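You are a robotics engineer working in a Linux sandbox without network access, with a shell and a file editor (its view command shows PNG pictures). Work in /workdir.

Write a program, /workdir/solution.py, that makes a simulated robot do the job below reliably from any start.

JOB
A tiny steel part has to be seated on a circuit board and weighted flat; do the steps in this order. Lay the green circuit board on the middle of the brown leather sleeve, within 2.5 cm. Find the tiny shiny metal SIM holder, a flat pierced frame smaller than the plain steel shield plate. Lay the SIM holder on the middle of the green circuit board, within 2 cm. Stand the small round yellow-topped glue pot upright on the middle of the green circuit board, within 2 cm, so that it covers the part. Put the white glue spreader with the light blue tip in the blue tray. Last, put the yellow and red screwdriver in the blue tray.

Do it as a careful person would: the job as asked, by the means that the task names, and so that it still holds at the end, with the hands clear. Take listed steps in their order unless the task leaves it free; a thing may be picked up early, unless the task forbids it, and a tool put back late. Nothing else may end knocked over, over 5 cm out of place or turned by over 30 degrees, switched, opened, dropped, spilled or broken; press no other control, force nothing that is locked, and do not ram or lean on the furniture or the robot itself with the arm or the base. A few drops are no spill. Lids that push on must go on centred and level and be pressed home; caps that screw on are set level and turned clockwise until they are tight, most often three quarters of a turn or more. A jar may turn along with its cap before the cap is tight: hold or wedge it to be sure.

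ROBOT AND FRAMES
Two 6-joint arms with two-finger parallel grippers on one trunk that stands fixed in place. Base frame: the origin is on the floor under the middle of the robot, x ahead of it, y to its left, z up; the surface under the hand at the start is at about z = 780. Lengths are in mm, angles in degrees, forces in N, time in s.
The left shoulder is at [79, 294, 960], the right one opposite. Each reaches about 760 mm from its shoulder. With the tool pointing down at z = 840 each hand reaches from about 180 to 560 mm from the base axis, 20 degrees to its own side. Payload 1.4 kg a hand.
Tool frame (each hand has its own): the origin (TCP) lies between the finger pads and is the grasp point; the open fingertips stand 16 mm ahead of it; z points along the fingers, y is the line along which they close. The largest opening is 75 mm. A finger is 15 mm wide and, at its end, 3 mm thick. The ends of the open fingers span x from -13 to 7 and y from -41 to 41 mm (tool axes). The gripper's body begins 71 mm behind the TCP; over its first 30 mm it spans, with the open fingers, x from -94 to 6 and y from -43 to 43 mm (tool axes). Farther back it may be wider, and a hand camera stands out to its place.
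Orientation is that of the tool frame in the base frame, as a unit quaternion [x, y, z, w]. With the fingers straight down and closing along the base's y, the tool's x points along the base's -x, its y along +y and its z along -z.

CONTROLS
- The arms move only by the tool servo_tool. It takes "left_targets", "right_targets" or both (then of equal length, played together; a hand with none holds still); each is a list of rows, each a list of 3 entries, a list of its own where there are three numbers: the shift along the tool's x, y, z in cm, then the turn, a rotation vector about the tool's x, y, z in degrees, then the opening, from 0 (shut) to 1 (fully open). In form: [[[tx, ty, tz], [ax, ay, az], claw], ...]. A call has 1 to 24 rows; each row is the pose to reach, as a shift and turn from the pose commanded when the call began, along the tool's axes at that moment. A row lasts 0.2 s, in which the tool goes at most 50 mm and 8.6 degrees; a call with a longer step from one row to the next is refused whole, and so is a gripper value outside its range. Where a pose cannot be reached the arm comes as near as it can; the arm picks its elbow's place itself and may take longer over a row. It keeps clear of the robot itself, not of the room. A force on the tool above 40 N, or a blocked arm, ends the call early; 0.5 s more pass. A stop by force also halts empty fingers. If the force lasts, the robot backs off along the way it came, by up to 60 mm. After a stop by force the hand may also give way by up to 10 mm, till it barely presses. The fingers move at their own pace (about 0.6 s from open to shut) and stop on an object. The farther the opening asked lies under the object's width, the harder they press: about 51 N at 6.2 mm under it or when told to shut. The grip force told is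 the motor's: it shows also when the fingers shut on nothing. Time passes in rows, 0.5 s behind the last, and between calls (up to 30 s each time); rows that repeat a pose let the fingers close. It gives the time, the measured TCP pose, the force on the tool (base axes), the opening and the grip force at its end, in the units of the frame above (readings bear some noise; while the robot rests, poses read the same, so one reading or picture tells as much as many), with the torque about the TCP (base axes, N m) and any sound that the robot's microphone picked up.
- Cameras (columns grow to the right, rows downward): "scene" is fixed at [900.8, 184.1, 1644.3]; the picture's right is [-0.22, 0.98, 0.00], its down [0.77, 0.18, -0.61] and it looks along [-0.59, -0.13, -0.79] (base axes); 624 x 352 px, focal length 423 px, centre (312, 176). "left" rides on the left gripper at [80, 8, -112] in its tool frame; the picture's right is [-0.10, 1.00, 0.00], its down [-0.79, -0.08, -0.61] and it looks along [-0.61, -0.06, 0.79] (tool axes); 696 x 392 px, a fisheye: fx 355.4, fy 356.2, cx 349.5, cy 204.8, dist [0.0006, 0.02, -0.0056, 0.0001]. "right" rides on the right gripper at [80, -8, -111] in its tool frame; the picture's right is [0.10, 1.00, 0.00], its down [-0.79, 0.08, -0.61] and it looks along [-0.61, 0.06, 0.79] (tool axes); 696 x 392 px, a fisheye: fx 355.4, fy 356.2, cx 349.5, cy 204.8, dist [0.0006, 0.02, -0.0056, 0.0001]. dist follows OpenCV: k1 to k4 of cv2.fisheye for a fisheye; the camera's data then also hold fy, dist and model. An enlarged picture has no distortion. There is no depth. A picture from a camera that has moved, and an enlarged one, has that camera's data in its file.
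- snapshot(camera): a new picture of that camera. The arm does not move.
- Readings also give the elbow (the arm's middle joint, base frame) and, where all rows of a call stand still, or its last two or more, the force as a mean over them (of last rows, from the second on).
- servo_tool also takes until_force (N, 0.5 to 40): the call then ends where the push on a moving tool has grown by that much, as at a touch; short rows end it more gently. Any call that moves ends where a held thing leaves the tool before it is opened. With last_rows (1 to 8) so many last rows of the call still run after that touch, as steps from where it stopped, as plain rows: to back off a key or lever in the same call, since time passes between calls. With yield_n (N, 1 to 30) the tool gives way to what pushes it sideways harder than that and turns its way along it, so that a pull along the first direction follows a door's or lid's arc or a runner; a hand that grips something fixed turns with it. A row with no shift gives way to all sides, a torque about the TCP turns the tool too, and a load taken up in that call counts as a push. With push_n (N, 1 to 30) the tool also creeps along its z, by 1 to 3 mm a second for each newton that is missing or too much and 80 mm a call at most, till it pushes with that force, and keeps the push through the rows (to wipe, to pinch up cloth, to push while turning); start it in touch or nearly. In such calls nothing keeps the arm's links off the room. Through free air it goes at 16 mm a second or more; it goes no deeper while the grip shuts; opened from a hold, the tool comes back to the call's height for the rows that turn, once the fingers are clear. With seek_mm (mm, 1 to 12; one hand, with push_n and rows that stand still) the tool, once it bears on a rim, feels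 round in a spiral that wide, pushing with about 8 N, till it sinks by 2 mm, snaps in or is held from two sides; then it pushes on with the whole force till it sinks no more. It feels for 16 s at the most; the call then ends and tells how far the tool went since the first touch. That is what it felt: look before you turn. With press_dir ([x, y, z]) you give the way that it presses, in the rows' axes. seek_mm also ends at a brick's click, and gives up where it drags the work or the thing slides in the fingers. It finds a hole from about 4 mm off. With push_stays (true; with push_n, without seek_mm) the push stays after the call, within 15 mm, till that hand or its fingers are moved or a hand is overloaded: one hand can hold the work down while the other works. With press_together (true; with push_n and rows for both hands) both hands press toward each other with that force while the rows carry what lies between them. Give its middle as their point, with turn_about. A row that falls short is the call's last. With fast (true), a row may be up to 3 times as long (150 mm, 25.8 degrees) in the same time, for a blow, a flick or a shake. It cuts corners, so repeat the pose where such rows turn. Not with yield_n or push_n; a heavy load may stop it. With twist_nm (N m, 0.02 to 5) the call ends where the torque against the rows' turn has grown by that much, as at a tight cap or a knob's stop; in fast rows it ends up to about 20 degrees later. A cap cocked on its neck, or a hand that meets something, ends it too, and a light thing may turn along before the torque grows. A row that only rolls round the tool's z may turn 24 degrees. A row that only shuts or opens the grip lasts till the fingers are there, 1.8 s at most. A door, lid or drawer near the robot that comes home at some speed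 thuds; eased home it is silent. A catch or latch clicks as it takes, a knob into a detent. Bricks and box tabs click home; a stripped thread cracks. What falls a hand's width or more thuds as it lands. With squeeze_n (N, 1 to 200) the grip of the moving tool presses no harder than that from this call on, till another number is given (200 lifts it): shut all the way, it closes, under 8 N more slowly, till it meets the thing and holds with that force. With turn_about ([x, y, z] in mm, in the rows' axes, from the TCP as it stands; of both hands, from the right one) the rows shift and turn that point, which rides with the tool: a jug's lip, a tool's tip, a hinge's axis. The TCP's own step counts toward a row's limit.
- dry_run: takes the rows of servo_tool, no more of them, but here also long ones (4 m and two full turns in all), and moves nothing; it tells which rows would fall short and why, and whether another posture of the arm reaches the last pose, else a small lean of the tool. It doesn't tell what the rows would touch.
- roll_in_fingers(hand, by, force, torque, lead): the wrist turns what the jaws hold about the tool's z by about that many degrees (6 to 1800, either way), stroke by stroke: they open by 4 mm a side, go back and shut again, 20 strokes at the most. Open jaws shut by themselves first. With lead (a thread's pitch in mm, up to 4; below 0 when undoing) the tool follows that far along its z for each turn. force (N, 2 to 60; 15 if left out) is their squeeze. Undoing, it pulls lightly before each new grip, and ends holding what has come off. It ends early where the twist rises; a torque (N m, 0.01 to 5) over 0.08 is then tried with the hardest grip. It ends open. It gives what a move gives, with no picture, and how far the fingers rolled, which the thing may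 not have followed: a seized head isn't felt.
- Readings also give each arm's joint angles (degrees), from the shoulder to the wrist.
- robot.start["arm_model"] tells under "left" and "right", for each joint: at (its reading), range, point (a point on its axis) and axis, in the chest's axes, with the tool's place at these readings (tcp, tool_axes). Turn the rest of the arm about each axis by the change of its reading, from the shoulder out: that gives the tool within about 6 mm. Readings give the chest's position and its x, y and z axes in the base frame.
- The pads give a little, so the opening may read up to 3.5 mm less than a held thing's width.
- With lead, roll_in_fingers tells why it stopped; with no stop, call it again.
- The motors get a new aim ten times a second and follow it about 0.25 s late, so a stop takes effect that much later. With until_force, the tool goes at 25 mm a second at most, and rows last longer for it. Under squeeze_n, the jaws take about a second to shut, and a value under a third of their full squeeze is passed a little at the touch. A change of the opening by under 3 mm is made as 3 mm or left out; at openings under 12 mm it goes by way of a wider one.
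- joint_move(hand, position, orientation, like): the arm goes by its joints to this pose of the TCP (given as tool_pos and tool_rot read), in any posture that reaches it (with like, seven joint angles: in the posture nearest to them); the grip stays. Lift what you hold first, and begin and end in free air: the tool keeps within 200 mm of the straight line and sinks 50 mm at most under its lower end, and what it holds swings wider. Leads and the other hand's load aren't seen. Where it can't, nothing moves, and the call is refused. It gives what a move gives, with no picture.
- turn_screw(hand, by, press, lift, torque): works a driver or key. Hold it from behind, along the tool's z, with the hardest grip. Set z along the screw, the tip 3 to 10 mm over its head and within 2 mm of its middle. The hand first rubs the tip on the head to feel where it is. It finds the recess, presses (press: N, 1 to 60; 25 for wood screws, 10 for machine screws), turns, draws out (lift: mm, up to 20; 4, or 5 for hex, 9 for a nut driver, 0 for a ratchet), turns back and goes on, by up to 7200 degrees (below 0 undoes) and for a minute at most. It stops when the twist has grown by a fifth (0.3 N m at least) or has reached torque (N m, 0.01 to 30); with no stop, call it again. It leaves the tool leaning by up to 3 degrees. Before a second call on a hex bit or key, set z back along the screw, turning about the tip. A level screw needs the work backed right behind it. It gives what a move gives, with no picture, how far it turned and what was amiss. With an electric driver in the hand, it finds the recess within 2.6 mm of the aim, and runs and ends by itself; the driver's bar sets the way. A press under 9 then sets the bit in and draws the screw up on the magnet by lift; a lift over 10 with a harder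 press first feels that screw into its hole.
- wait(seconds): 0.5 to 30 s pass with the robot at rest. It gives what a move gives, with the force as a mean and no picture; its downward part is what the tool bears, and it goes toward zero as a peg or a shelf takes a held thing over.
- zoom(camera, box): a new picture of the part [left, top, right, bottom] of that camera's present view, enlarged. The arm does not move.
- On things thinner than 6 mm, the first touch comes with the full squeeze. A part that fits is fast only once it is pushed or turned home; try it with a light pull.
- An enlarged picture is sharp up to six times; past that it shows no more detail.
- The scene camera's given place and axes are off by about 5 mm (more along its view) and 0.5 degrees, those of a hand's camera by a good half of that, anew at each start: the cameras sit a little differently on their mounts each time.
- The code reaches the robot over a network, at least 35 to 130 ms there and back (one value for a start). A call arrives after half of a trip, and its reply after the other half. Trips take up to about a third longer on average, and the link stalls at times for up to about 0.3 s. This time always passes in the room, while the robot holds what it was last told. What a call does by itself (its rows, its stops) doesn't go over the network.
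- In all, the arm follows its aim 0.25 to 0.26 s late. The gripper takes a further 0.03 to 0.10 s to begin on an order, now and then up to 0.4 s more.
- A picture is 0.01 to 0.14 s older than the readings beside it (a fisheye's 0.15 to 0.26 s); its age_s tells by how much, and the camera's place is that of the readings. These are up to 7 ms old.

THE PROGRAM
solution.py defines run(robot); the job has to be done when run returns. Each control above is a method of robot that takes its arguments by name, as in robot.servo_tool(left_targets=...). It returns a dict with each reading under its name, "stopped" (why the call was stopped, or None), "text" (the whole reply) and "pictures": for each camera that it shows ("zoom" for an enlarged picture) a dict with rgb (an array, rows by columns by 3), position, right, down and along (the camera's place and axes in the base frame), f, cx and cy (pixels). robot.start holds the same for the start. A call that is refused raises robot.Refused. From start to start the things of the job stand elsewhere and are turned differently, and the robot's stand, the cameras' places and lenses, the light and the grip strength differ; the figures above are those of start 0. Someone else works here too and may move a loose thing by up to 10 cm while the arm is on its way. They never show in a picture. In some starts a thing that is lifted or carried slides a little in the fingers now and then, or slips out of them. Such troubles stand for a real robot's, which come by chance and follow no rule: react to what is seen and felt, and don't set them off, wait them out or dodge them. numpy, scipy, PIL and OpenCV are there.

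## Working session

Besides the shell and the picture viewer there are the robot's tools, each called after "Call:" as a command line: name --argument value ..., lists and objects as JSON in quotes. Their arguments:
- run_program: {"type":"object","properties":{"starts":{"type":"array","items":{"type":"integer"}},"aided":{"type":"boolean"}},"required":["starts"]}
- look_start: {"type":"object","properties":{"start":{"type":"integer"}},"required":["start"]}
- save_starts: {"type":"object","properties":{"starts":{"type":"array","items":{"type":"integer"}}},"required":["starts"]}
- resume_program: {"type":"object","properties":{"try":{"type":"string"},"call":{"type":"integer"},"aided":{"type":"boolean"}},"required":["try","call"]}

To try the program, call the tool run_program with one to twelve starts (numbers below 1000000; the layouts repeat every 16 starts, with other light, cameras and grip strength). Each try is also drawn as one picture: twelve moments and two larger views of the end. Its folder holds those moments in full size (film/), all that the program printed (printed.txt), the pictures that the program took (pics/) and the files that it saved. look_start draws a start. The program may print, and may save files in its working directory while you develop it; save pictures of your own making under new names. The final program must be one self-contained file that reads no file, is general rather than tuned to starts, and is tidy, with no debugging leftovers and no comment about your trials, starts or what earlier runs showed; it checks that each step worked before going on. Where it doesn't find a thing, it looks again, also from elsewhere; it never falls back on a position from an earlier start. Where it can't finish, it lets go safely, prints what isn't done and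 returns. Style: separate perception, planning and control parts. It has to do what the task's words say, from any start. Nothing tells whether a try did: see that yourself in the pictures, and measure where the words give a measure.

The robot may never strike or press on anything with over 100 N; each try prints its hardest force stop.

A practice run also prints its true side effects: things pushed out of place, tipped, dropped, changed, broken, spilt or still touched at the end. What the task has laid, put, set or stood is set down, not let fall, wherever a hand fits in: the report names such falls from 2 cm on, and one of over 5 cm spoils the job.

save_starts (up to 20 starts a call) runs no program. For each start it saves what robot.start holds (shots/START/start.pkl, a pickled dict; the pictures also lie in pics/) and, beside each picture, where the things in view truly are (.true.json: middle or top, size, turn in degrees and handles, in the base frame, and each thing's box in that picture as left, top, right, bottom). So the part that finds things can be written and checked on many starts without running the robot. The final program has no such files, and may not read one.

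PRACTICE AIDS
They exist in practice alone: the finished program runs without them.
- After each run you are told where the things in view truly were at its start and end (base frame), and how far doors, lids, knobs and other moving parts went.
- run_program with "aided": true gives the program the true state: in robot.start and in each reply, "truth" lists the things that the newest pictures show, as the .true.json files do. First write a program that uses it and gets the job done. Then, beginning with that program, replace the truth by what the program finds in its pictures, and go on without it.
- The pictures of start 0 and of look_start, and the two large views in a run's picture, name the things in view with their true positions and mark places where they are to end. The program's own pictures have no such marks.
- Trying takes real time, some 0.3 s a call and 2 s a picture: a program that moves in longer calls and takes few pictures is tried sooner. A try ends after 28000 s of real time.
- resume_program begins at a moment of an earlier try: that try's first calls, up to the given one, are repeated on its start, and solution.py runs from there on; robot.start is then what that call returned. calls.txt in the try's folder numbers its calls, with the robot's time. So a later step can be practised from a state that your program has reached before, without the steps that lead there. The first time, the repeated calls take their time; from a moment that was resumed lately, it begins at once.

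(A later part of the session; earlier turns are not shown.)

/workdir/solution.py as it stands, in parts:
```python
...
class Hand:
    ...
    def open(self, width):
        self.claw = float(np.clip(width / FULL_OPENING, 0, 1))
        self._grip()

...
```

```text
truly, parts that move: heating plate dial turns from 0 (shut) to 270 (open) degrees: 0 at the start, 0 to 0 on the way, 0 at the end; charger start key slides from 0 (shut) to 2 (open) mm: -0 at the start, -0 to -0 on the way, -0 at the end; cell tester slider slides from 0 (shut) to 4 (open) mm: -0 at the start, -0 to -0 on the way, -0 at the end; tweezers upper leg turns from 0 (shut) to 3 (open) degrees: -0 at the start, -0 to -0 on the way, -0 at the end; remote back key slides from 0 (shut) to 1 (open) mm: -0 at the start, -0 to -0 on the way, -0 at the end; remote list key slides from 0 (shut) to 1 (open) mm: -0 at the start, -0 to -0 on the way, -0 at the end; remote number seven key slides from 0 (shut) to 1 (open) mm: -0 at the start, -0 to -0 on the way, -0 at the end; remote number four key slides from 0 (shut) to 1 (open) mm: -0 at the start, -0 to -0 on the way, -0 at the end
setback: the circuit board has been moved
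done: lay the circuit board on the sleeve
done: lay the SIM holder on the circuit board
done: stand the glue pot on the SIM holder
done: put the glue spreader in the tray
done: put the screwdriver in the tray

start 64030: the program ran to its end; ended at 445 s after 467 calls; force stops 0; side effects: none; picture: runs/025_start64030/film.png
truly, at the start (base frame, mm): green circuit board middle [549.0, 370.0, 781.0], turned -92.0 degrees; brown leather phone sleeve middle [474.0, 38.0, 782.0], turned -35.0 degrees; sim holder middle [468.0, -76.0, 781.0], turned 26.0 degrees; screen glue pot middle [350.0, 305.0, 786.0], turned -87.0 degrees; glue spreader middle [332.0, -40.0, 786.0], turned -47.0 degrees; parts tray top [420.0, -320.0, 783.0], turned 0.0 degrees; yellow and red screwdriver middle [688.0, -43.0, 808.0], turned -75.0 degrees; black circuit board middle [420.0, -250.0, 785.0], turned 5.0 degrees; parts tray middle [420.0, -320.0, 800.0], turned 0.0 degrees; spare phone battery middle [420.0, -370.0, 786.0], turned 2.0 degrees; mobile phone middle [597.0, -176.0, 784.0], turned 2.0 degrees; white corner bracket middle [595.0, 13.0, 781.0], turned -90.0 degrees; heating plate dial middle [586.0, 323.0, 811.0], turned to 0.0 degrees (shut 0.0, open 270.0); spare phone battery middle [600.0, -294.0, 782.0], turned -88.0 degrees; ultrasonic bath start key middle [620.0, 652.0, 815.0], slid to -0.0 (shut 0.0, open 2.0); charger start key middle [573.0, -413.0, 797.0], slid to -0.0 (shut 0.0, open 2.0)
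truly, at the end (base frame, mm): green circuit board middle [474.0, 41.0, 786.0], turned 160.0 degrees; brown leather phone sleeve middle [474.0, 38.0, 782.0], turned -35.0 degrees; screen glue pot middle [475.0, 42.0, 796.0], turned 149.0 degrees; glue spreader middle [365.0, -311.0, 790.0], turned 89.0 degrees; parts tray top [420.0, -320.0, 783.0], turned 0.0 degrees; yellow and red screwdriver middle [483.0, -356.0, 794.0], turned 86.0 degrees; spare phone battery middle [420.0, -370.0, 786.0], turned 2.0 degrees; parts tray middle [420.0, -320.0, 800.0], turned 0.0 degrees; black circuit board middle [420.0, -250.0, 785.0], turned 5.0 degrees; charger start key middle [573.0, -413.0, 797.0], slid to -0.0 (shut 0.0, open 2.0); heating plate dial middle [586.0, 323.0, 811.0], turned to 0.0 degrees (shut 0.0, open 270.0); spare phone battery middle [600.0, -294.0, 782.0], turned -88.0 degrees
truly, parts that move: heating plate dial turns from 0 (shut) to 270 (open) degrees: 0 at the start, 0 to 0 on the way, 0 at the end; ultrasonic bath start key slides from 0 (shut) to 2 (open) mm: -0 at the start, -0 to -0 on the way, -0 at the end; charger start key slides from 0 (shut) to 2 (open) mm: -0 at the start, -0 to -0 on the way, -0 at the end; cell tester slider slides from 0 (shut) to 4 (open) mm: -0 at the start, -0 to -0 on the way, -0 at the end; remote list key slides from 0 (shut) to 1 (open) mm: -0 at the start, -0 to -0 on the way, -0 at the end; remote number seven key slides from 0 (shut) to 1 (open) mm: -0 at the start, -0 to -0 on the way, -0 at the end; tweezers upper leg turns from 0 (shut) to 3 (open) degrees: -0 at the start, -0 to -0 on the way, -0 at the end; remote volume down key slides from 0 (shut) to 1 (open) mm: -0 at the start, -0 to -0 on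 the way, -0 at the end
done: lay the circuit board on the sleeve
setback: stopped in row 4 (right hand): the held thing left the tool; the commanded pose is now the measured one
done: lay the SIM holder on the circuit board
done: stand the glue pot on the SIM holder
done: put the glue spreader in the tray
done: put the screwdriver in the tray

start 88005: the program ran to its end; ended at 457 s after 463 calls; force stops 0; side effects: none; picture: runs/025_start88005/film.png
truly, at the start (base frame, mm): green circuit board middle [488.0, 354.0, 781.0], turned -10.0 degrees; brown leather phone sleeve middle [430.0, 220.0, 782.0], turned -68.0 degrees; sim holder middle [523.0, 116.0, 781.0], turned 69.0 degrees; screen glue pot middle [326.0, 351.0, 786.0], turned -50.0 degrees; glue spreader middle [314.0, -64.0, 786.0], turned 67.0 degrees; parts tray top [420.0, -270.0, 783.0], turned 0.0 degrees; yellow and red screwdriver middle [688.0, 7.0, 808.0], turned -75.0 degrees; black circuit board middle [420.0, -200.0, 785.0], turned 5.0 degrees; parts tray middle [420.0, -270.0, 800.0], turned 0.0 degrees; spare phone battery middle [420.0, -320.0, 786.0], turned 2.0 degrees; mobile phone middle [597.0, -126.0, 784.0], turned 2.0 degrees; white corner bracket middle [595.0, 63.0, 781.0], turned -90.0 degrees; spare phone battery middle [600.0, -244.0, 782.0], turned -88.0 degrees; heating plate dial middle [586.0, 373.0, 811.0], turned to 0.0 degrees (shut 0.0, open 270.0)
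truly, at the end (base frame, mm): green circuit board middle [431.0, 219.0, 786.0], turned -68.0 degrees; brown leather phone sleeve middle [430.0, 220.0, 782.0], turned -68.0 degrees; screen glue pot middle [431.0, 221.0, 796.0], turned -166.0 degrees; glue spreader middle [365.0, -244.0, 790.0], turned 89.0 degrees; parts tray top [416.0, -269.0, 783.0], turned 0.0 degrees; yellow and red screwdriver middle [484.0, -300.0, 794.0], turned 90.0 degrees; spare phone battery middle [417.0, -319.0, 786.0], turned 2.0 degrees; parts tray middle [416.0, -269.0, 800.0], turned 0.0 degrees; black circuit board middle [416.0, -199.0, 785.0], turned 5.0 degrees; charger start key middle [573.0, -363.0, 797.0], slid to -0.0 (shut 0.0, open 2.0)
truly, parts that move: heating plate dial turns from 0 (shut) to 270 (open) degrees: 0 at the start, 0 to 0 on the way, 0 at the end; charger start key slides from 0 (shut) to 2 (open) mm: -0 at the start, -0 to -0 on the way, -0 at the end; cell tester slider slides from 0 (shut) to 4 (open) mm: -0 at the start, -0 to -0 on the way, -0 at the end; tweezers upper leg turns from 0 (shut) to 3 (open) degrees: -0 at the start, -0 to -0 on the way, -0 at the end; remote back key slides from 0 (shut) to 1 (open) mm: -0 at the start, -0 to -0 on the way, -0 at the end; remote list key slides from 0 (shut) to 1 (open) mm: -0 at the start, -0 to -0 on the way, -0 at the end; remote number seven key slides from 0 (shut) to 1 (open) mm: -0 at the start, -0 to -0 on the way, -0 at the end; remote number four key slides from 0 (shut) to 1 (open) mm: -0 at the start, -0 to -0 on the way, -0 at the end
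setback: the circuit board has been moved
done: lay the circuit board on the sleeve
done: lay the SIM holder on the circuit board
done: stand the glue pot on the SIM holder
done: put the glue spreader in the tray
done: put the screwdriver in the tray

start 27418: the program ran to its end; ended at 406 s after 424 calls; force stops 0; side effects: none; picture: runs/025_start27418/film.png
truly, at the start (base frame, mm): green circuit board middle [459.0, 314.0, 781.0], turned -34.0 degrees; brown leather phone sleeve middle [389.0, 86.0, 782.0], turned -173.0 degrees; sim holder middle [365.0, -84.0, 781.0], turned 123.0 degrees; screen glue pot middle [358.0, 213.0, 786.0], turned 166.0 degrees; glue spreader middle [403.0, -35.0, 786.0], turned -4.0 degrees; parts tray top [370.0, -320.0, 783.0], turned 0.0 degrees; yellow and red screwdriver middle [638.0, -43.0, 808.0], turned -75.0 degrees; heating plate dial middle [536.0, 323.0, 811.0], turned to 0.0 degrees (shut 0.0, open 270.0); cell tester middle [555.0, 215.0, 794.0], turned -90.0 degrees; black circuit board middle [370.0, -250.0, 785.0], turned 5.0 degrees; cell tester slider middle [573.0, 244.0, 807.0], slid to -0.0 (shut 0.0, open 4.0); parts tray middle [370.0, -320.0, 800.0], turned 0.0 degrees; white corner bracket middle [545.0, 14.0, 781.0], turned -90.0 degrees; phone battery middle [595.0, 76.0, 786.0], turned -125.0 degrees; triple-a cell middle [628.0, 215.0, 789.0], turned -90.0 degrees; steel shield plate middle [617.0, 107.0, 780.0], turned -90.0 degrees
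truly, at the end (base frame, mm): green circuit board middle [390.0, 84.0, 786.0], turned 8.0 degrees; brown leather phone sleeve middle [389.0, 86.0, 782.0], turned -173.0 degrees; screen glue pot middle [389.0, 83.0, 796.0], turned 175.0 degrees; glue spreader middle [427.0, -292.0, 790.0], turned 91.0 degrees; parts tray top [373.0, -320.0, 783.0], turned 0.0 degrees; yellow and red screwdriver middle [308.0, -351.0, 794.0], turned 92.0 degrees; spare phone battery middle [372.0, -370.0, 786.0], turned 2.0 degrees; parts tray middle [373.0, -320.0, 800.0], turned 0.0 degrees; black circuit board middle [372.0, -250.0, 785.0], turned 5.0 degrees; charger start key middle [523.0, -413.0, 797.0], slid to -0.0 (shut 0.0, open 2.0); heating plate dial middle [536.0, 323.0, 811.0], turned to 0.0 degrees (shut 0.0, open 270.0); spare phone battery middle [550.0, -294.0, 782.0], turned -88.0 degrees; battery charger middle [585.0, -385.0, 799.0], turned -90.0 degrees; heating plate middle [610.0, 385.0, 815.0], turned -90.0 degrees; cell tester slider middle [573.0, 244.0, 807.0], slid to -0.0 (shut 0.0, open 4.0); cell tester middle [555.0, 215.0, 794.0], turned -90.0 degrees
truly, parts that move: heating plate dial turns from 0 (shut) to 270 (open) degrees: 0 at the start, 0 to 0 on the way, 0 at the end; cell tester slider slides from 0 (shut) to 4 (open) mm: -0 at the start, -0 to -0 on the way, -0 at the end; remote number zero key slides from 0 (shut) to 1 (open) mm: -0 at the start, -0 to -0 on the way, -0 at the end; remote last key slides from 0 (shut) to 1 (open) mm: -0 at the start, -0 to -0 on the way, -0 at the end; remote list key slides from 0 (shut) to 1 (open) mm: -0 at the start, -0 to -0 on the way, -0 at the end; charger start key slides from 0 (shut)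 to 2 (open) mm: -0 at the start, -0 to -0 on the way, -0 at the end; remote number seven key slides from 0 (shut) to 1 (open) mm: -0 at the start, -0 to -0 on the way, -0 at the end; remote number eight key slides from 0 (shut) to 1 (open) mm: -0 at the start, -0 to -0 on the way, -0 at the end
done: lay the circuit board on the sleeve
done: lay the SIM holder on the circuit board
done: stand the glue pot on the SIM holder
done: put the glue spreader in the tray
done: put the screwdriver in the tray

start 45609: the program ran to its end; ended at 410 s after 427 calls; force stops 0; side effects: none; picture: runs/025_start45609/film.png
truly, at the start (base frame, mm): green circuit board middle [444.0, 444.0, 781.0], turned -35.0 degrees; brown leather phone sleeve middle [415.0, 142.0, 782.0], turned 61.0 degrees; sim holder middle [298.0, 66.0, 781.0], turned 170.0 degrees; screen glue pot middle [453.0, 287.0, 786.0], turned -103.0 degrees; glue spreader middle [337.0, -53.0, 786.0], turned 88.0 degrees; parts tray top [370.0, -270.0, 783.0], turned 0.0 degrees; yellow and red screwdriver middle [638.0, 7.0, 808.0], turned -75.0 degrees; black circuit board middle [370.0, -200.0, 785.0], turned 5.0 degrees; parts tray middle [370.0, -270.0, 800.0], turned 0.0 degrees; white corner bracket middle [545.0, 64.0, 781.0], turned -90.0 degrees; mobile phone middle [547.0, -126.0, 784.0], turned 2.0 degrees; spare phone battery middle [370.0, -320.0, 786.0], turned 2.0 degrees; heating plate dial middle [536.0, 373.0, 811.0], turned to 0.0 degrees (shut 0.0, open 270.0); spare phone battery middle [550.0, -244.0, 782.0], turned -88.0 degrees; tweezers upper leg middle [619.0, 50.0, 784.0], turned to -0.0 degrees (shut 0.0, open 3.0); phone battery middle [596.0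, 126.0, 786.0], turned -125.0 degrees
truly, at the end (base frame, mm): green circuit board middle [416.0, 144.0, 786.0], turned 61.0 degrees; brown leather phone sleeve middle [415.0, 142.0, 782.0], turned 61.0 degrees; sim holder middle [419.0, 142.0, 789.0], turned -29.0 degrees; screen glue pot middle [419.0, 145.0, 796.0], turned 48.0 degrees; glue spreader middle [317.0, -246.0, 790.0], turned 90.0 degrees; parts tray top [370.0, -270.0, 783.0], turned 0.0 degrees; yellow and red screwdriver middle [422.0, -299.0, 794.0], turned 90.0 degrees; spare phone battery middle [370.0, -320.0, 786.0], turned 2.0 degrees; parts tray middle [370.0, -270.0, 800.0], turned 0.0 degrees; black circuit board middle [370.0, -200.0, 785.0], turned 5.0 degrees; charger start key middle [523.0, -363.0, 797.0], slid to -0.0 (shut 0.0, open 2.0); heating plate dial middle [536.0, 373.0, 811.0], turned to 0.0 degrees (shut 0.0, open 270.0); cell tester slider middle [573.0, 293.0, 807.0], slid to -0.0 (shut 0.0, open 4.0); cell tester middle [555.0, 265.0, 794.0], turned -90.0 degrees; battery charger middle [585.0, -335.0, 799.0], turned -90.0 degrees; heating plate middle [610.0, 435.0, 815.0], turned -90.0 degrees
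truly, parts that move: heating plate dial turns from 0 (shut) to 270 (open) degrees: 0 at the start, 0 to 0 on the way, 0 at the end; tweezers upper leg turns from 0 (shut) to 3 (open) degrees: -0 at the start, -0 to -0 on the way, -0 at the end; charger start key slides from 0 (shut) to 2 (open) mm: -0 at the start, -0 to -0 on the way, -0 at the end; cell tester slider slides from 0 (shut) to 4 (open) mm: -0 at the start, -0 to -0 on the way, -0 at the end; ultrasonic bath start key slides from 0 (shut) to 2 (open) mm: -0 at the start, -0 to -0 on the way, -0 at the end; remote list key slides from 0 (shut) to 1 (open) mm: -0 at the start, -0 to -0 on the way, -0 at the end; remote number seven key slides from 0 (shut) to 1 (open) mm: -0 at the start, -0 to -0 on the way, -0 at the end; remote number zero key slides from 0 (shut) to 1 (open) mm: -0 at the start, -0 to -0 on the way, -0 at the end
done: lay the circuit board on the sleeve
done: lay the SIM holder on the circuit board
done: stand the glue pot on the SIM holder
done: put the glue spreader in the tray
done: put the screwdriver in the tray

start 19300: the program ran to its end; ended at 427 s after 415 calls; force stops 0; side effects: none; picture: runs/025_start19300/film.png
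truly, at the start (base frame, mm): green circuit board middle [495.0, 324.0, 781.0], turned -123.0 degrees; brown leather phone sleeve middle [458.0, 184.0, 782.0], turned 30.0 degrees; sim holder middle [462.0, 80.0, 781.0], turned -100.0 degrees; screen glue pot middle [315.0, 190.0, 786.0], turned -131.0 degrees; glue spreader middle [341.0, -41.0, 786.0], turned 170.0 degrees; parts tray top [420.0, -220.0, 783.0], turned 0.0 degrees; yellow and red screwdriver middle [688.0, 57.0, 808.0], turned -75.0 degrees; black circuit board middle [420.0, -150.0, 785.0], turned 5.0 degrees; parts tray middle [420.0, -220.0, 800.0], turned 0.0 degrees; spare phone battery middle [420.0, -270.0, 786.0], turned 2.0 degrees; mobile phone middle [597.0, -76.0, 784.0], turned 2.0 degrees; remote last key middle [627.0, 20.0, 797.0], slid to -0.0 (shut 0.0, open 1.0); white corner bracket middle [595.0, 113.0, 781.0], turned -90.0 degrees; spare phone battery middle [600.0, -194.0, 782.0], turned -88.0 degrees; remote number nine key middle [638.0, 22.0, 797.0], slid to -0.0 (shut 0.0, open 1.0); heating plate dial middle [586.0, 423.0, 811.0], turned to 0.0 degrees (shut 0.0, open 270.0)
truly, at the end (base frame, mm): green circuit board middle [459.0, 185.0, 786.0], turned -150.0 degrees; brown leather phone sleeve middle [458.0, 184.0, 782.0], turned 30.0 degrees; screen glue pot middle [456.0, 185.0, 796.0], turned -100.0 degrees; glue spreader middle [365.0, -178.0, 790.0], turned -90.0 degrees; parts tray top [420.0, -220.0, 783.0], turned 0.0 degrees; yellow and red screwdriver middle [489.0, -250.0, 794.0], turned 96.0 degrees; spare phone battery middle [420.0, -270.0, 786.0], turned 2.0 degrees; parts tray middle [420.0, -220.0, 800.0], turned 0.0 degrees; black circuit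 board middle [420.0, -150.0, 785.0], turned 5.0 degrees; charger start key middle [573.0, -313.0, 797.0], slid to -0.0 (shut 0.0, open 2.0); cell tester middle [605.0, 315.0, 794.0], turned -90.0 degrees; cell tester slider middle [623.0, 343.0, 807.0], slid to -0.0 (shut 0.0, open 4.0)
truly, parts that move: remote last key slides from 0 (shut) to 1 (open) mm: -0 at the start, -0 to -0 on the way, -0 at the end; remote number nine key slides from 0 (shut) to 1 (open) mm: -0 at the start, -0 to -0 on the way, -0 at the end; heating plate dial turns from 0 (shut) to 270 (open) degrees: 0 at the start, 0 to 0 on the way, 0 at the end; charger start key slides from 0 (shut) to 2 (open) mm: -0 at the start, -0 to -0 on the way, -0 at the end; cell tester slider slides from 0 (shut) to 4 (open) mm: -0 at the start, -0 to -0 on the way, -0 at the end; remote number seven key slides from 0 (shut) to 1 (open) mm: -0 at the start, -0 to -0 on the way, -0 at the end; tweezers upper leg turns from 0 (shut) to 3 (open) degrees: -0 at the start, -0 to -0 on the way, -0 at the end; remote number four key slides from 0 (shut) to 1 (open) mm: -0 at the start, -0 to -0 on the way, -0 at the end
done: lay the circuit board on the sleeve
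done: lay the SIM holder on the circuit board
done: stand the glue pot on the SIM holder
done: put the glue spreader in the tray
done: put the screwdriver in the tray

start 77702: the program ran to its end; ended at 408 s after 433 calls; force stops 0; side effects: none; picture: runs/025_start77702/film.png
truly, at the start (base frame, mm): green circuit board middle [502.0, 447.0, 781.0], turned -134.0 degrees; brown leather phone sleeve middle [479.0, 148.0, 782.0], turned -86.0 degrees; sim holder middle [406.0, 20.0, 781.0], turned 96.0 degrees; screen glue pot middle [361.0, 242.0, 786.0], turned 139.0 degrees; glue spreader middle [479.0, -1.0, 786.0], turned -43.0 degrees; parts tray top [420.0, -270.0, 783.0], turned 0.0 degrees; yellow and red screwdriver middle [688.0, 7.0, 808.0], turned -75.0 degrees; black circuit board middle [420.0, -200.0, 785.0], turned 5.0 degrees; parts tray middle [420.0, -270.0, 800.0], turned 0.0 degrees; spare phone battery middle [420.0, -320.0, 786.0], turned 2.0 degrees; mobile phone middle [597.0, -126.0, 784.0], turned 2.0 degrees; white corner bracket middle [595.0, 63.0, 781.0], turned -90.0 degrees; cell tester middle [605.0, 265.0, 794.0], turned -90.0 degrees; heating plate dial middle [586.0, 373.0, 811.0], turned to 0.0 degrees (shut 0.0, open 270.0); cell tester slider middle [623.0, 293.0, 807.0], slid to -0.0 (shut 0.0, open 4.0); remote number four key middle [646.0, 5.0, 797.0], slid to -0.0 (shut 0.0, open 1.0)
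truly, at the end (base frame, mm): green circuit board middle [479.0, 147.0, 786.0], turned 93.0 degrees; brown leather phone sleeve middle [479.0, 148.0, 782.0], turned -86.0 degrees; screen glue pot middle [481.0, 150.0, 796.0], turned 22.0 degrees; glue spreader middle [365.0, -220.0, 790.0], turned 89.0 degrees; parts tray top [420.0, -270.0, 783.0], turned 0.0 degrees; yellow and red screwdriver middle [487.0, -301.0, 794.0], turned 89.0 degrees; spare phone battery middle [420.0, -320.0, 786.0], turned 2.0 degrees; parts tray middle [420.0, -270.0, 800.0], turned 0.0 degrees; black circuit board middle [420.0, -200.0, 785.0], turned 5.0 degrees; charger start key middle [573.0, -363.0, 797.0], slid to -0.0 (shut 0.0, open 2.0)
truly, parts that move: heating plate dial turns from 0 (shut) to 270 (open) degrees: 0 at the start, 0 to 0 on the way, 0 at the end; cell tester slider slides from 0 (shut) to 4 (open) mm: -0 at the start, -0 to -0 on the way, -0 at the end; remote number four key slides from 0 (shut) to 1 (open) mm: -0 at the start, -0 to -0 on the way, -0 at the end; remote number two key slides from 0 (shut) to 1 (open) mm: -0 at the start, -0 to -0 on the way, -0 at the end; remote number three key slides from 0 (shut) to 1 (open) mm: -0 at the start, -0 to -0 on the way, -0 at the end; charger start key slides from 0 (shut) to 2 (open) mm: -0 at the start, -0 to -0 on the way, -0 at the end; ultrasonic bath start key slides from 0 (shut) to 2 (open) mm: -0 at the start, -0 to -0 on the way, -0 at the end; tweezers upper leg turns from 0 (shut) to 3 (open) degrees: -0 at the start, -0 to -0 on the way, -0 at the end
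done: lay the circuit board on the sleeve
done: lay the SIM holder on the circuit board
done: stand the glue pot on the SIM holder
done: put the glue spreader in the tray
done: put the screwdriver in the tray

start 58807: the program ran to its end; ended at 398 s after 428 calls; force stops 0; side effects: none; picture: runs/025_start58807/film.png
truly, at the start (base frame, mm): green circuit board middle [484.0, 428.0, 781.0], turned 52.0 degrees; brown leather phone sleeve middle [351.0, 297.0, 782.0], turned 98.0 degrees; sim holder middle [435.0, 9.0, 781.0], turned -161.0 degrees; screen glue pot middle [348.0, 429.0, 786.0], turned -27.0 degrees; glue spreader middle [349.0, 109.0, 786.0], turned -69.0 degrees; parts tray top [420.0, -220.0, 783.0], turned 0.0 degrees; yellow and red screwdriver middle [688.0, 57.0, 808.0], turned -75.0 degrees; black circuit board middle [420.0, -150.0, 785.0], turned 5.0 degrees; parts tray middle [420.0, -220.0, 800.0], turned 0.0 degrees; spare phone battery middle [420.0, -270.0, 786.0], turned 2.0 degrees; mobile phone middle [597.0, -76.0, 784.0], turned 2.0 degrees; white corner bracket middle [595.0, 113.0, 781.0], turned -90.0 degrees; spare phone battery middle [600.0, -194.0, 782.0], turned -88.0 degrees; remote number three key middle [660.0, 24.0, 797.0], slid to -0.0 (shut 0.0, open 1.0); remote number two key middle [659.0, 40.0, 797.0], slid to -0.0 (shut 0.0, open 1.0); charger start key middle [573.0, -313.0, 797.0], slid to -0.0 (shut 0.0, open 2.0)
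truly, at the end (base frame, mm): green circuit board middle [350.0, 294.0, 786.0], turned 98.0 degrees; brown leather phone sleeve middle [351.0, 297.0, 782.0], turned 98.0 degrees; screen glue pot middle [352.0, 292.0, 796.0], turned 70.0 degrees; glue spreader middle [364.0, -178.0, 790.0], turned -91.0 degrees; parts tray top [419.0, -219.0, 783.0], turned 0.0 degrees; yellow and red screwdriver middle [487.0, -251.0, 794.0], turned 90.0 degrees; spare phone battery middle [420.0, -269.0, 786.0], turned 2.0 degrees; parts tray middle [419.0, -219.0, 800.0], turned 0.0 degrees; black circuit board middle [419.0, -150.0, 785.0], turned 5.0 degrees; heating plate dial middle [586.0, 423.0, 811.0], turned to 0.0 degrees (shut 0.0, open 270.0); charger start key middle [573.0, -313.0, 797.0], slid to -0.0 (shut 0.0, open 2.0); cell tester middle [605.0, 315.0, 794.0], turned -90.0 degrees; cell tester slider middle [623.0, 343.0, 807.0], slid to -0.0 (shut 0.0, open 4.0)
truly, parts that move: remote number three key slides from 0 (shut) to 1 (open) mm: -0 at the start, -0 to -0 on the way, -0 at the end; remote number two key slides from 0 (shut) to 1 (open) mm: -0 at the start, -0 to -0 on the way, -0 at the end; charger start key slides from 0 (shut) to 2 (open) mm: -0 at the start, -0 to -0 on the way, -0 at the end; heating plate dial turns from 0 (shut) to 270 (open) degrees: 0 at the start, 0 to 0 on the way, 0 at the end; cell tester slider slides from 0 (shut) to 4 (open) mm: -0 at the start, -0 to -0 on the way, -0 at the end; tweezers upper leg turns from 0 (shut) to 3 (open) degrees: -0 at the start, -0 to -0 on the way, -0 at the end; remote volume up key slides from 0 (shut) to 1 (open) mm: -0 at the start, -0 to -0 on the way, -0 at the end; remote number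 zero key slides from 0 (shut) to 1 (open) mm: -0 at the start, -0 to -0 on the way, -0 at the end
done: lay the circuit board on the sleeve
done: lay the SIM holder on the circuit board
done: stand the glue pot on the SIM holder
done: put the glue spreader in the tray
done: put the screwdriver in the tray

start 36016: the program ran to its end; ended at 457 s after 438 calls; force stops 0; side effects: none; picture: runs/025_start36016/film.png
truly, at the start (base frame, mm): green circuit board middle [354.0, 314.0, 781.0], turned -65.0 degrees; brown leather phone sleeve middle [433.0, 126.0, 782.0], turned 107.0 degrees; sim holder middle [406.0, 11.0, 781.0], turned 30.0 degrees; screen glue pot middle [362.0, 404.0, 786.0], turned -6.0 degrees; glue spreader middle [292.0, 6.0, 786.0], turned 168.0 degrees; parts tray top [370.0, -270.0, 783.0], turned 0.0 degrees; yellow and red screwdriver middle [638.0, 7.0, 808.0], turned -75.0 degrees; black circuit board middle [370.0, -200.0, 785.0], turned 5.0 degrees; parts tray middle [370.0, -270.0, 800.0], turned 0.0 degrees; white corner bracket middle [545.0, 64.0, 781.0], turned -90.0 degrees; cell tester middle [555.0, 265.0, 794.0], turned -90.0 degrees; mobile phone middle [547.0, -126.0, 784.0], turned 2.0 degrees; spare phone battery middle [370.0, -320.0, 786.0], turned 2.0 degrees; phone battery middle [596.0, 126.0, 786.0], turned -125.0 degrees; heating plate dial middle [536.0, 373.0, 811.0], turned to 0.0 degrees (shut 0.0, open 270.0); opened phone middle [607.0, 119.0, 786.0], turned -125.0 degrees
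truly, at the end (base frame, mm): green circuit board middle [435.0, 122.0, 786.0], turned -73.0 degrees; brown leather phone sleeve middle [432.0, 125.0, 782.0], turned 107.0 degrees; screen glue pot middle [439.0, 121.0, 796.0], turned -124.0 degrees; glue spreader middle [426.0, -241.0, 790.0], turned 87.0 degrees; parts tray top [372.0, -270.0, 783.0], turned 0.0 degrees; yellow and red screwdriver middle [308.0, -305.0, 794.0], turned 91.0 degrees; spare phone battery middle [372.0, -320.0, 786.0], turned 2.0 degrees; parts tray middle [372.0, -270.0, 800.0], turned 0.0 degrees; black circuit board middle [372.0, -200.0, 785.0], turned 5.0 degrees; charger start key middle [523.0, -363.0, 797.0], slid to -0.0 (shut 0.0, open 2.0); battery charger middle [585.0, -335.0, 799.0], turned -90.0 degrees; cell tester middle [555.0, 265.0, 794.0], turned -90.0 degrees; heating plate middle [610.0, 435.0, 815.0], turned -90.0 degrees; spare phone battery middle [550.0, -244.0, 782.0], turned -88.0 degrees; anti-static brush middle [525.0, -673.0, 787.0], turned -88.0 degrees
truly, parts that move: heating plate dial turns from 0 (shut) to 270 (open) degrees: 0 at the start, 0 to 0 on the way, 0 at the end; tweezers upper leg turns from 0 (shut) to 3 (open) degrees: -0 at the start, -0 to -0 on the way, -0 at the end; charger start key slides from 0 (shut) to 2 (open) mm: -0 at the start, -0 to -0 on the way, -0 at the end; cell tester slider slides from 0 (shut) to 4 (open) mm: -0 at the start, -0 to -0 on the way, -0 at the end; remote back key slides from 0 (shut) to 1 (open) mm: -0 at the start, -0 to -0 on the way, -0 at the end; remote number seven key slides from 0 (shut) to 1 (open) mm: -0 at the start, -0 to -0 on the way, -0 at the end; remote number four key slides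 from 0 (shut) to 1 (open) mm: -0 at the start, -0 to -0 on the way, -0 at the end; remote number one key slides from 0 (shut) to 1 (open) mm: -0 at the start, -0 to -0 on the way, -0 at the end
done: lay the circuit board on the sleeve
setback: stopped in row 7 (left hand): the held thing left the tool; the commanded pose is now the measured one
done: lay the SIM holder on the circuit board
done: stand the glue pot on the SIM holder
done: put the glue spreader in the tray
done: put the screwdriver in the tray
```

```bash
cd /workdir
python dev/checkpile.py 52003:445:178 73211:497:123 90412:509:185 31117:366:117 64030:474:41 88005:431:219 27418:390:84 45609:416:144 19300:459:185 77702:479:147 58807:350:294 36016:435:122 >/dev/null
python - <<'E'
import numpy as np,glob
# board, sleeve, pot (x, y) at the end, from the reports
R={1008:(433,129,433,126,436,130),1009:(385,215,386,213,383,214),1010:(456,110,457,106,456,111),1011:(445,179,443,179,443,179),1012:(464,186,458,184,462,185),1013:(436,221,430,220,435,221),1014:(479,147,479,148,482,151),1015:(352,296,351,297,352,294),
1016:(363,122,363,122,364,122),1017:(416,143,415,142,417,144),1018:(392,90,393,85,390,88),1019:(498,128,499,127,496,129),1020:(510,185,507,184,510,185),1021:(364,124,366,118,366,119),1022:(474,44,474,38,474,46),1023:(299,243,299,243,300,243),
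52003:(445,178,443,179,443,177),73211:(497,123,499,127,496,121),90412:(509,185,507,184,509,187),31117:(366,117,367,117,369,119),64030:(474,41,474,38,475,42),88005:(431,219,430,220,431,221),27418:(390,84,389,86,389,83),45609:(416,144,415,142,419,145),19300:(459,185,458,184,456,185),77702:(479,147,479,148,481,150),58807:(350,294,351,297,352,292),36016:(435,122,432,125,439,121)}
a=np.array(list(R.values()));print(len(a),'board-sleeve max',np.hypot(*(a[:,:2]-a[:,2:4]).T).max(),'pot-board max',np.hypot(*(a[:,:2]-a[:,4:]).T).max())
import collections
C=collections.Counter();T=collections.defaultdict(set)
for d in sorted(glob.glob('/workdir/runs/02[345]_*')):
    n=0
    for l in open(d+'/printed.txt'):
        if l.startswith('done'): n+=1
        elif 'left the tool' in l: C['slip',n]+=1;T['slip'].add(d)
        elif 'not held' in l: C['empty',n]+=1;T['empty'].add(d)
        elif l.startswith('setback'): C['other',l.strip()]+=1
print(dict(C),{k:len(v) for k,v in T.items()})
E
cmp solution.py runs/025_start36016/solution.py && echo unchanged; grep -n "open(\|print(\|#" solution.py | grep -v "=====" | cut -c1-120
```

```text
28 board-sleeve max 6.324555320336759 pot-board max 5.385164807134504
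{('other', 'setback: the circuit board has been moved'): 3, ('slip', 2): 3, ('slip', 1): 8, ('other', 'setback: the glue spreader has been moved'): 1, ('empty', 1): 3, ('other', 'setback: the SIM holder has been moved'): 1, ('other', 'setback: the glue pot has been moved'): 1} {'slip': 9, 'empty': 3}
unchanged
28:# Geometry
95:# Perception: cameras, top views and the cloth map
357:# Perception: the gripper in its own camera
364:    # z, front x, back x, outer y (from the pad's face)
443:# Perception: finding the things
718:# Perception: taking pictures of the bench
873:# Perception: what is where
969:# Planning: the arm model
1076:# Planning: obstacles
1147:# Planning: grasps, places and paths
1381:# Control: one hand
1528:    def open(self, width):
1566:# Control: the job
1598:    # ---- steps
1610:                print(f"setback: {setback}")
1636:            print(f"done: {step.words}")
1659:    # ---- looking
1739:    # ---- picking
1791:        hand.open(grasp.opening)
1825:    # ---- placing
1917:        hand.open(hand.width + 14)
1949:                    hand.open(max(hand.width + 14, 30))
1958:        print(f"cannot go on: {error!r}")
1963:        print(f"not done: {step.words}")
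```

View /tmp/a.png

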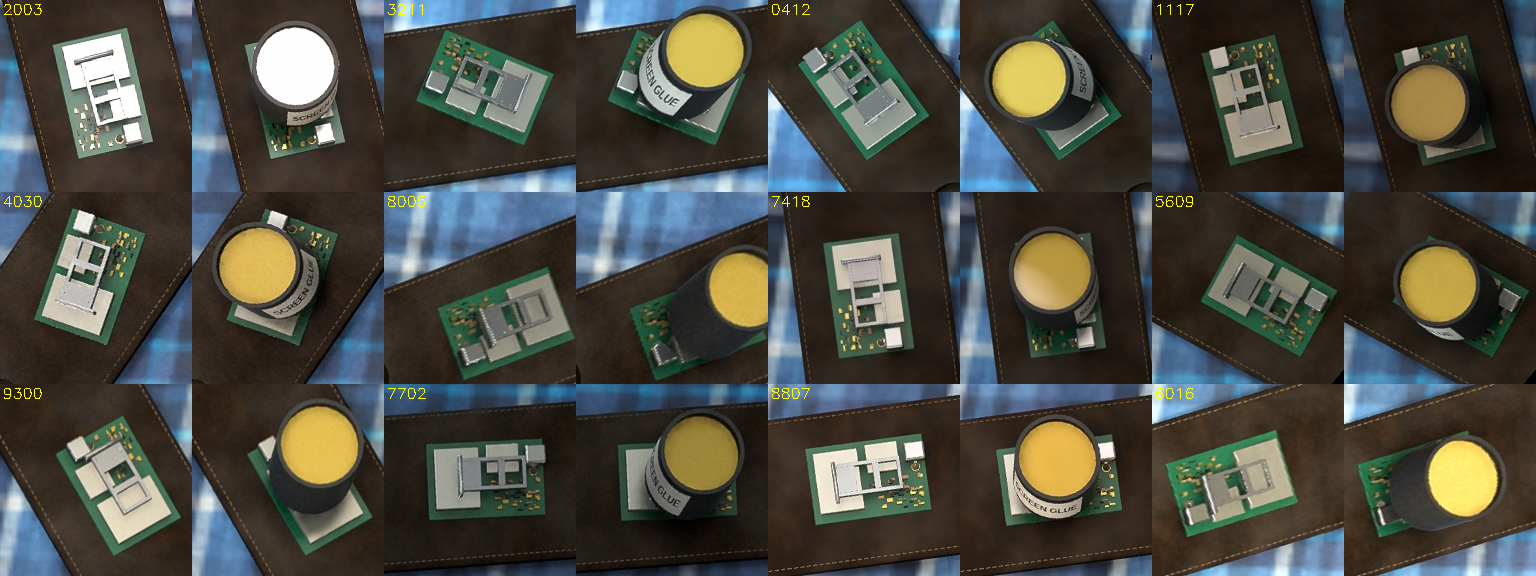

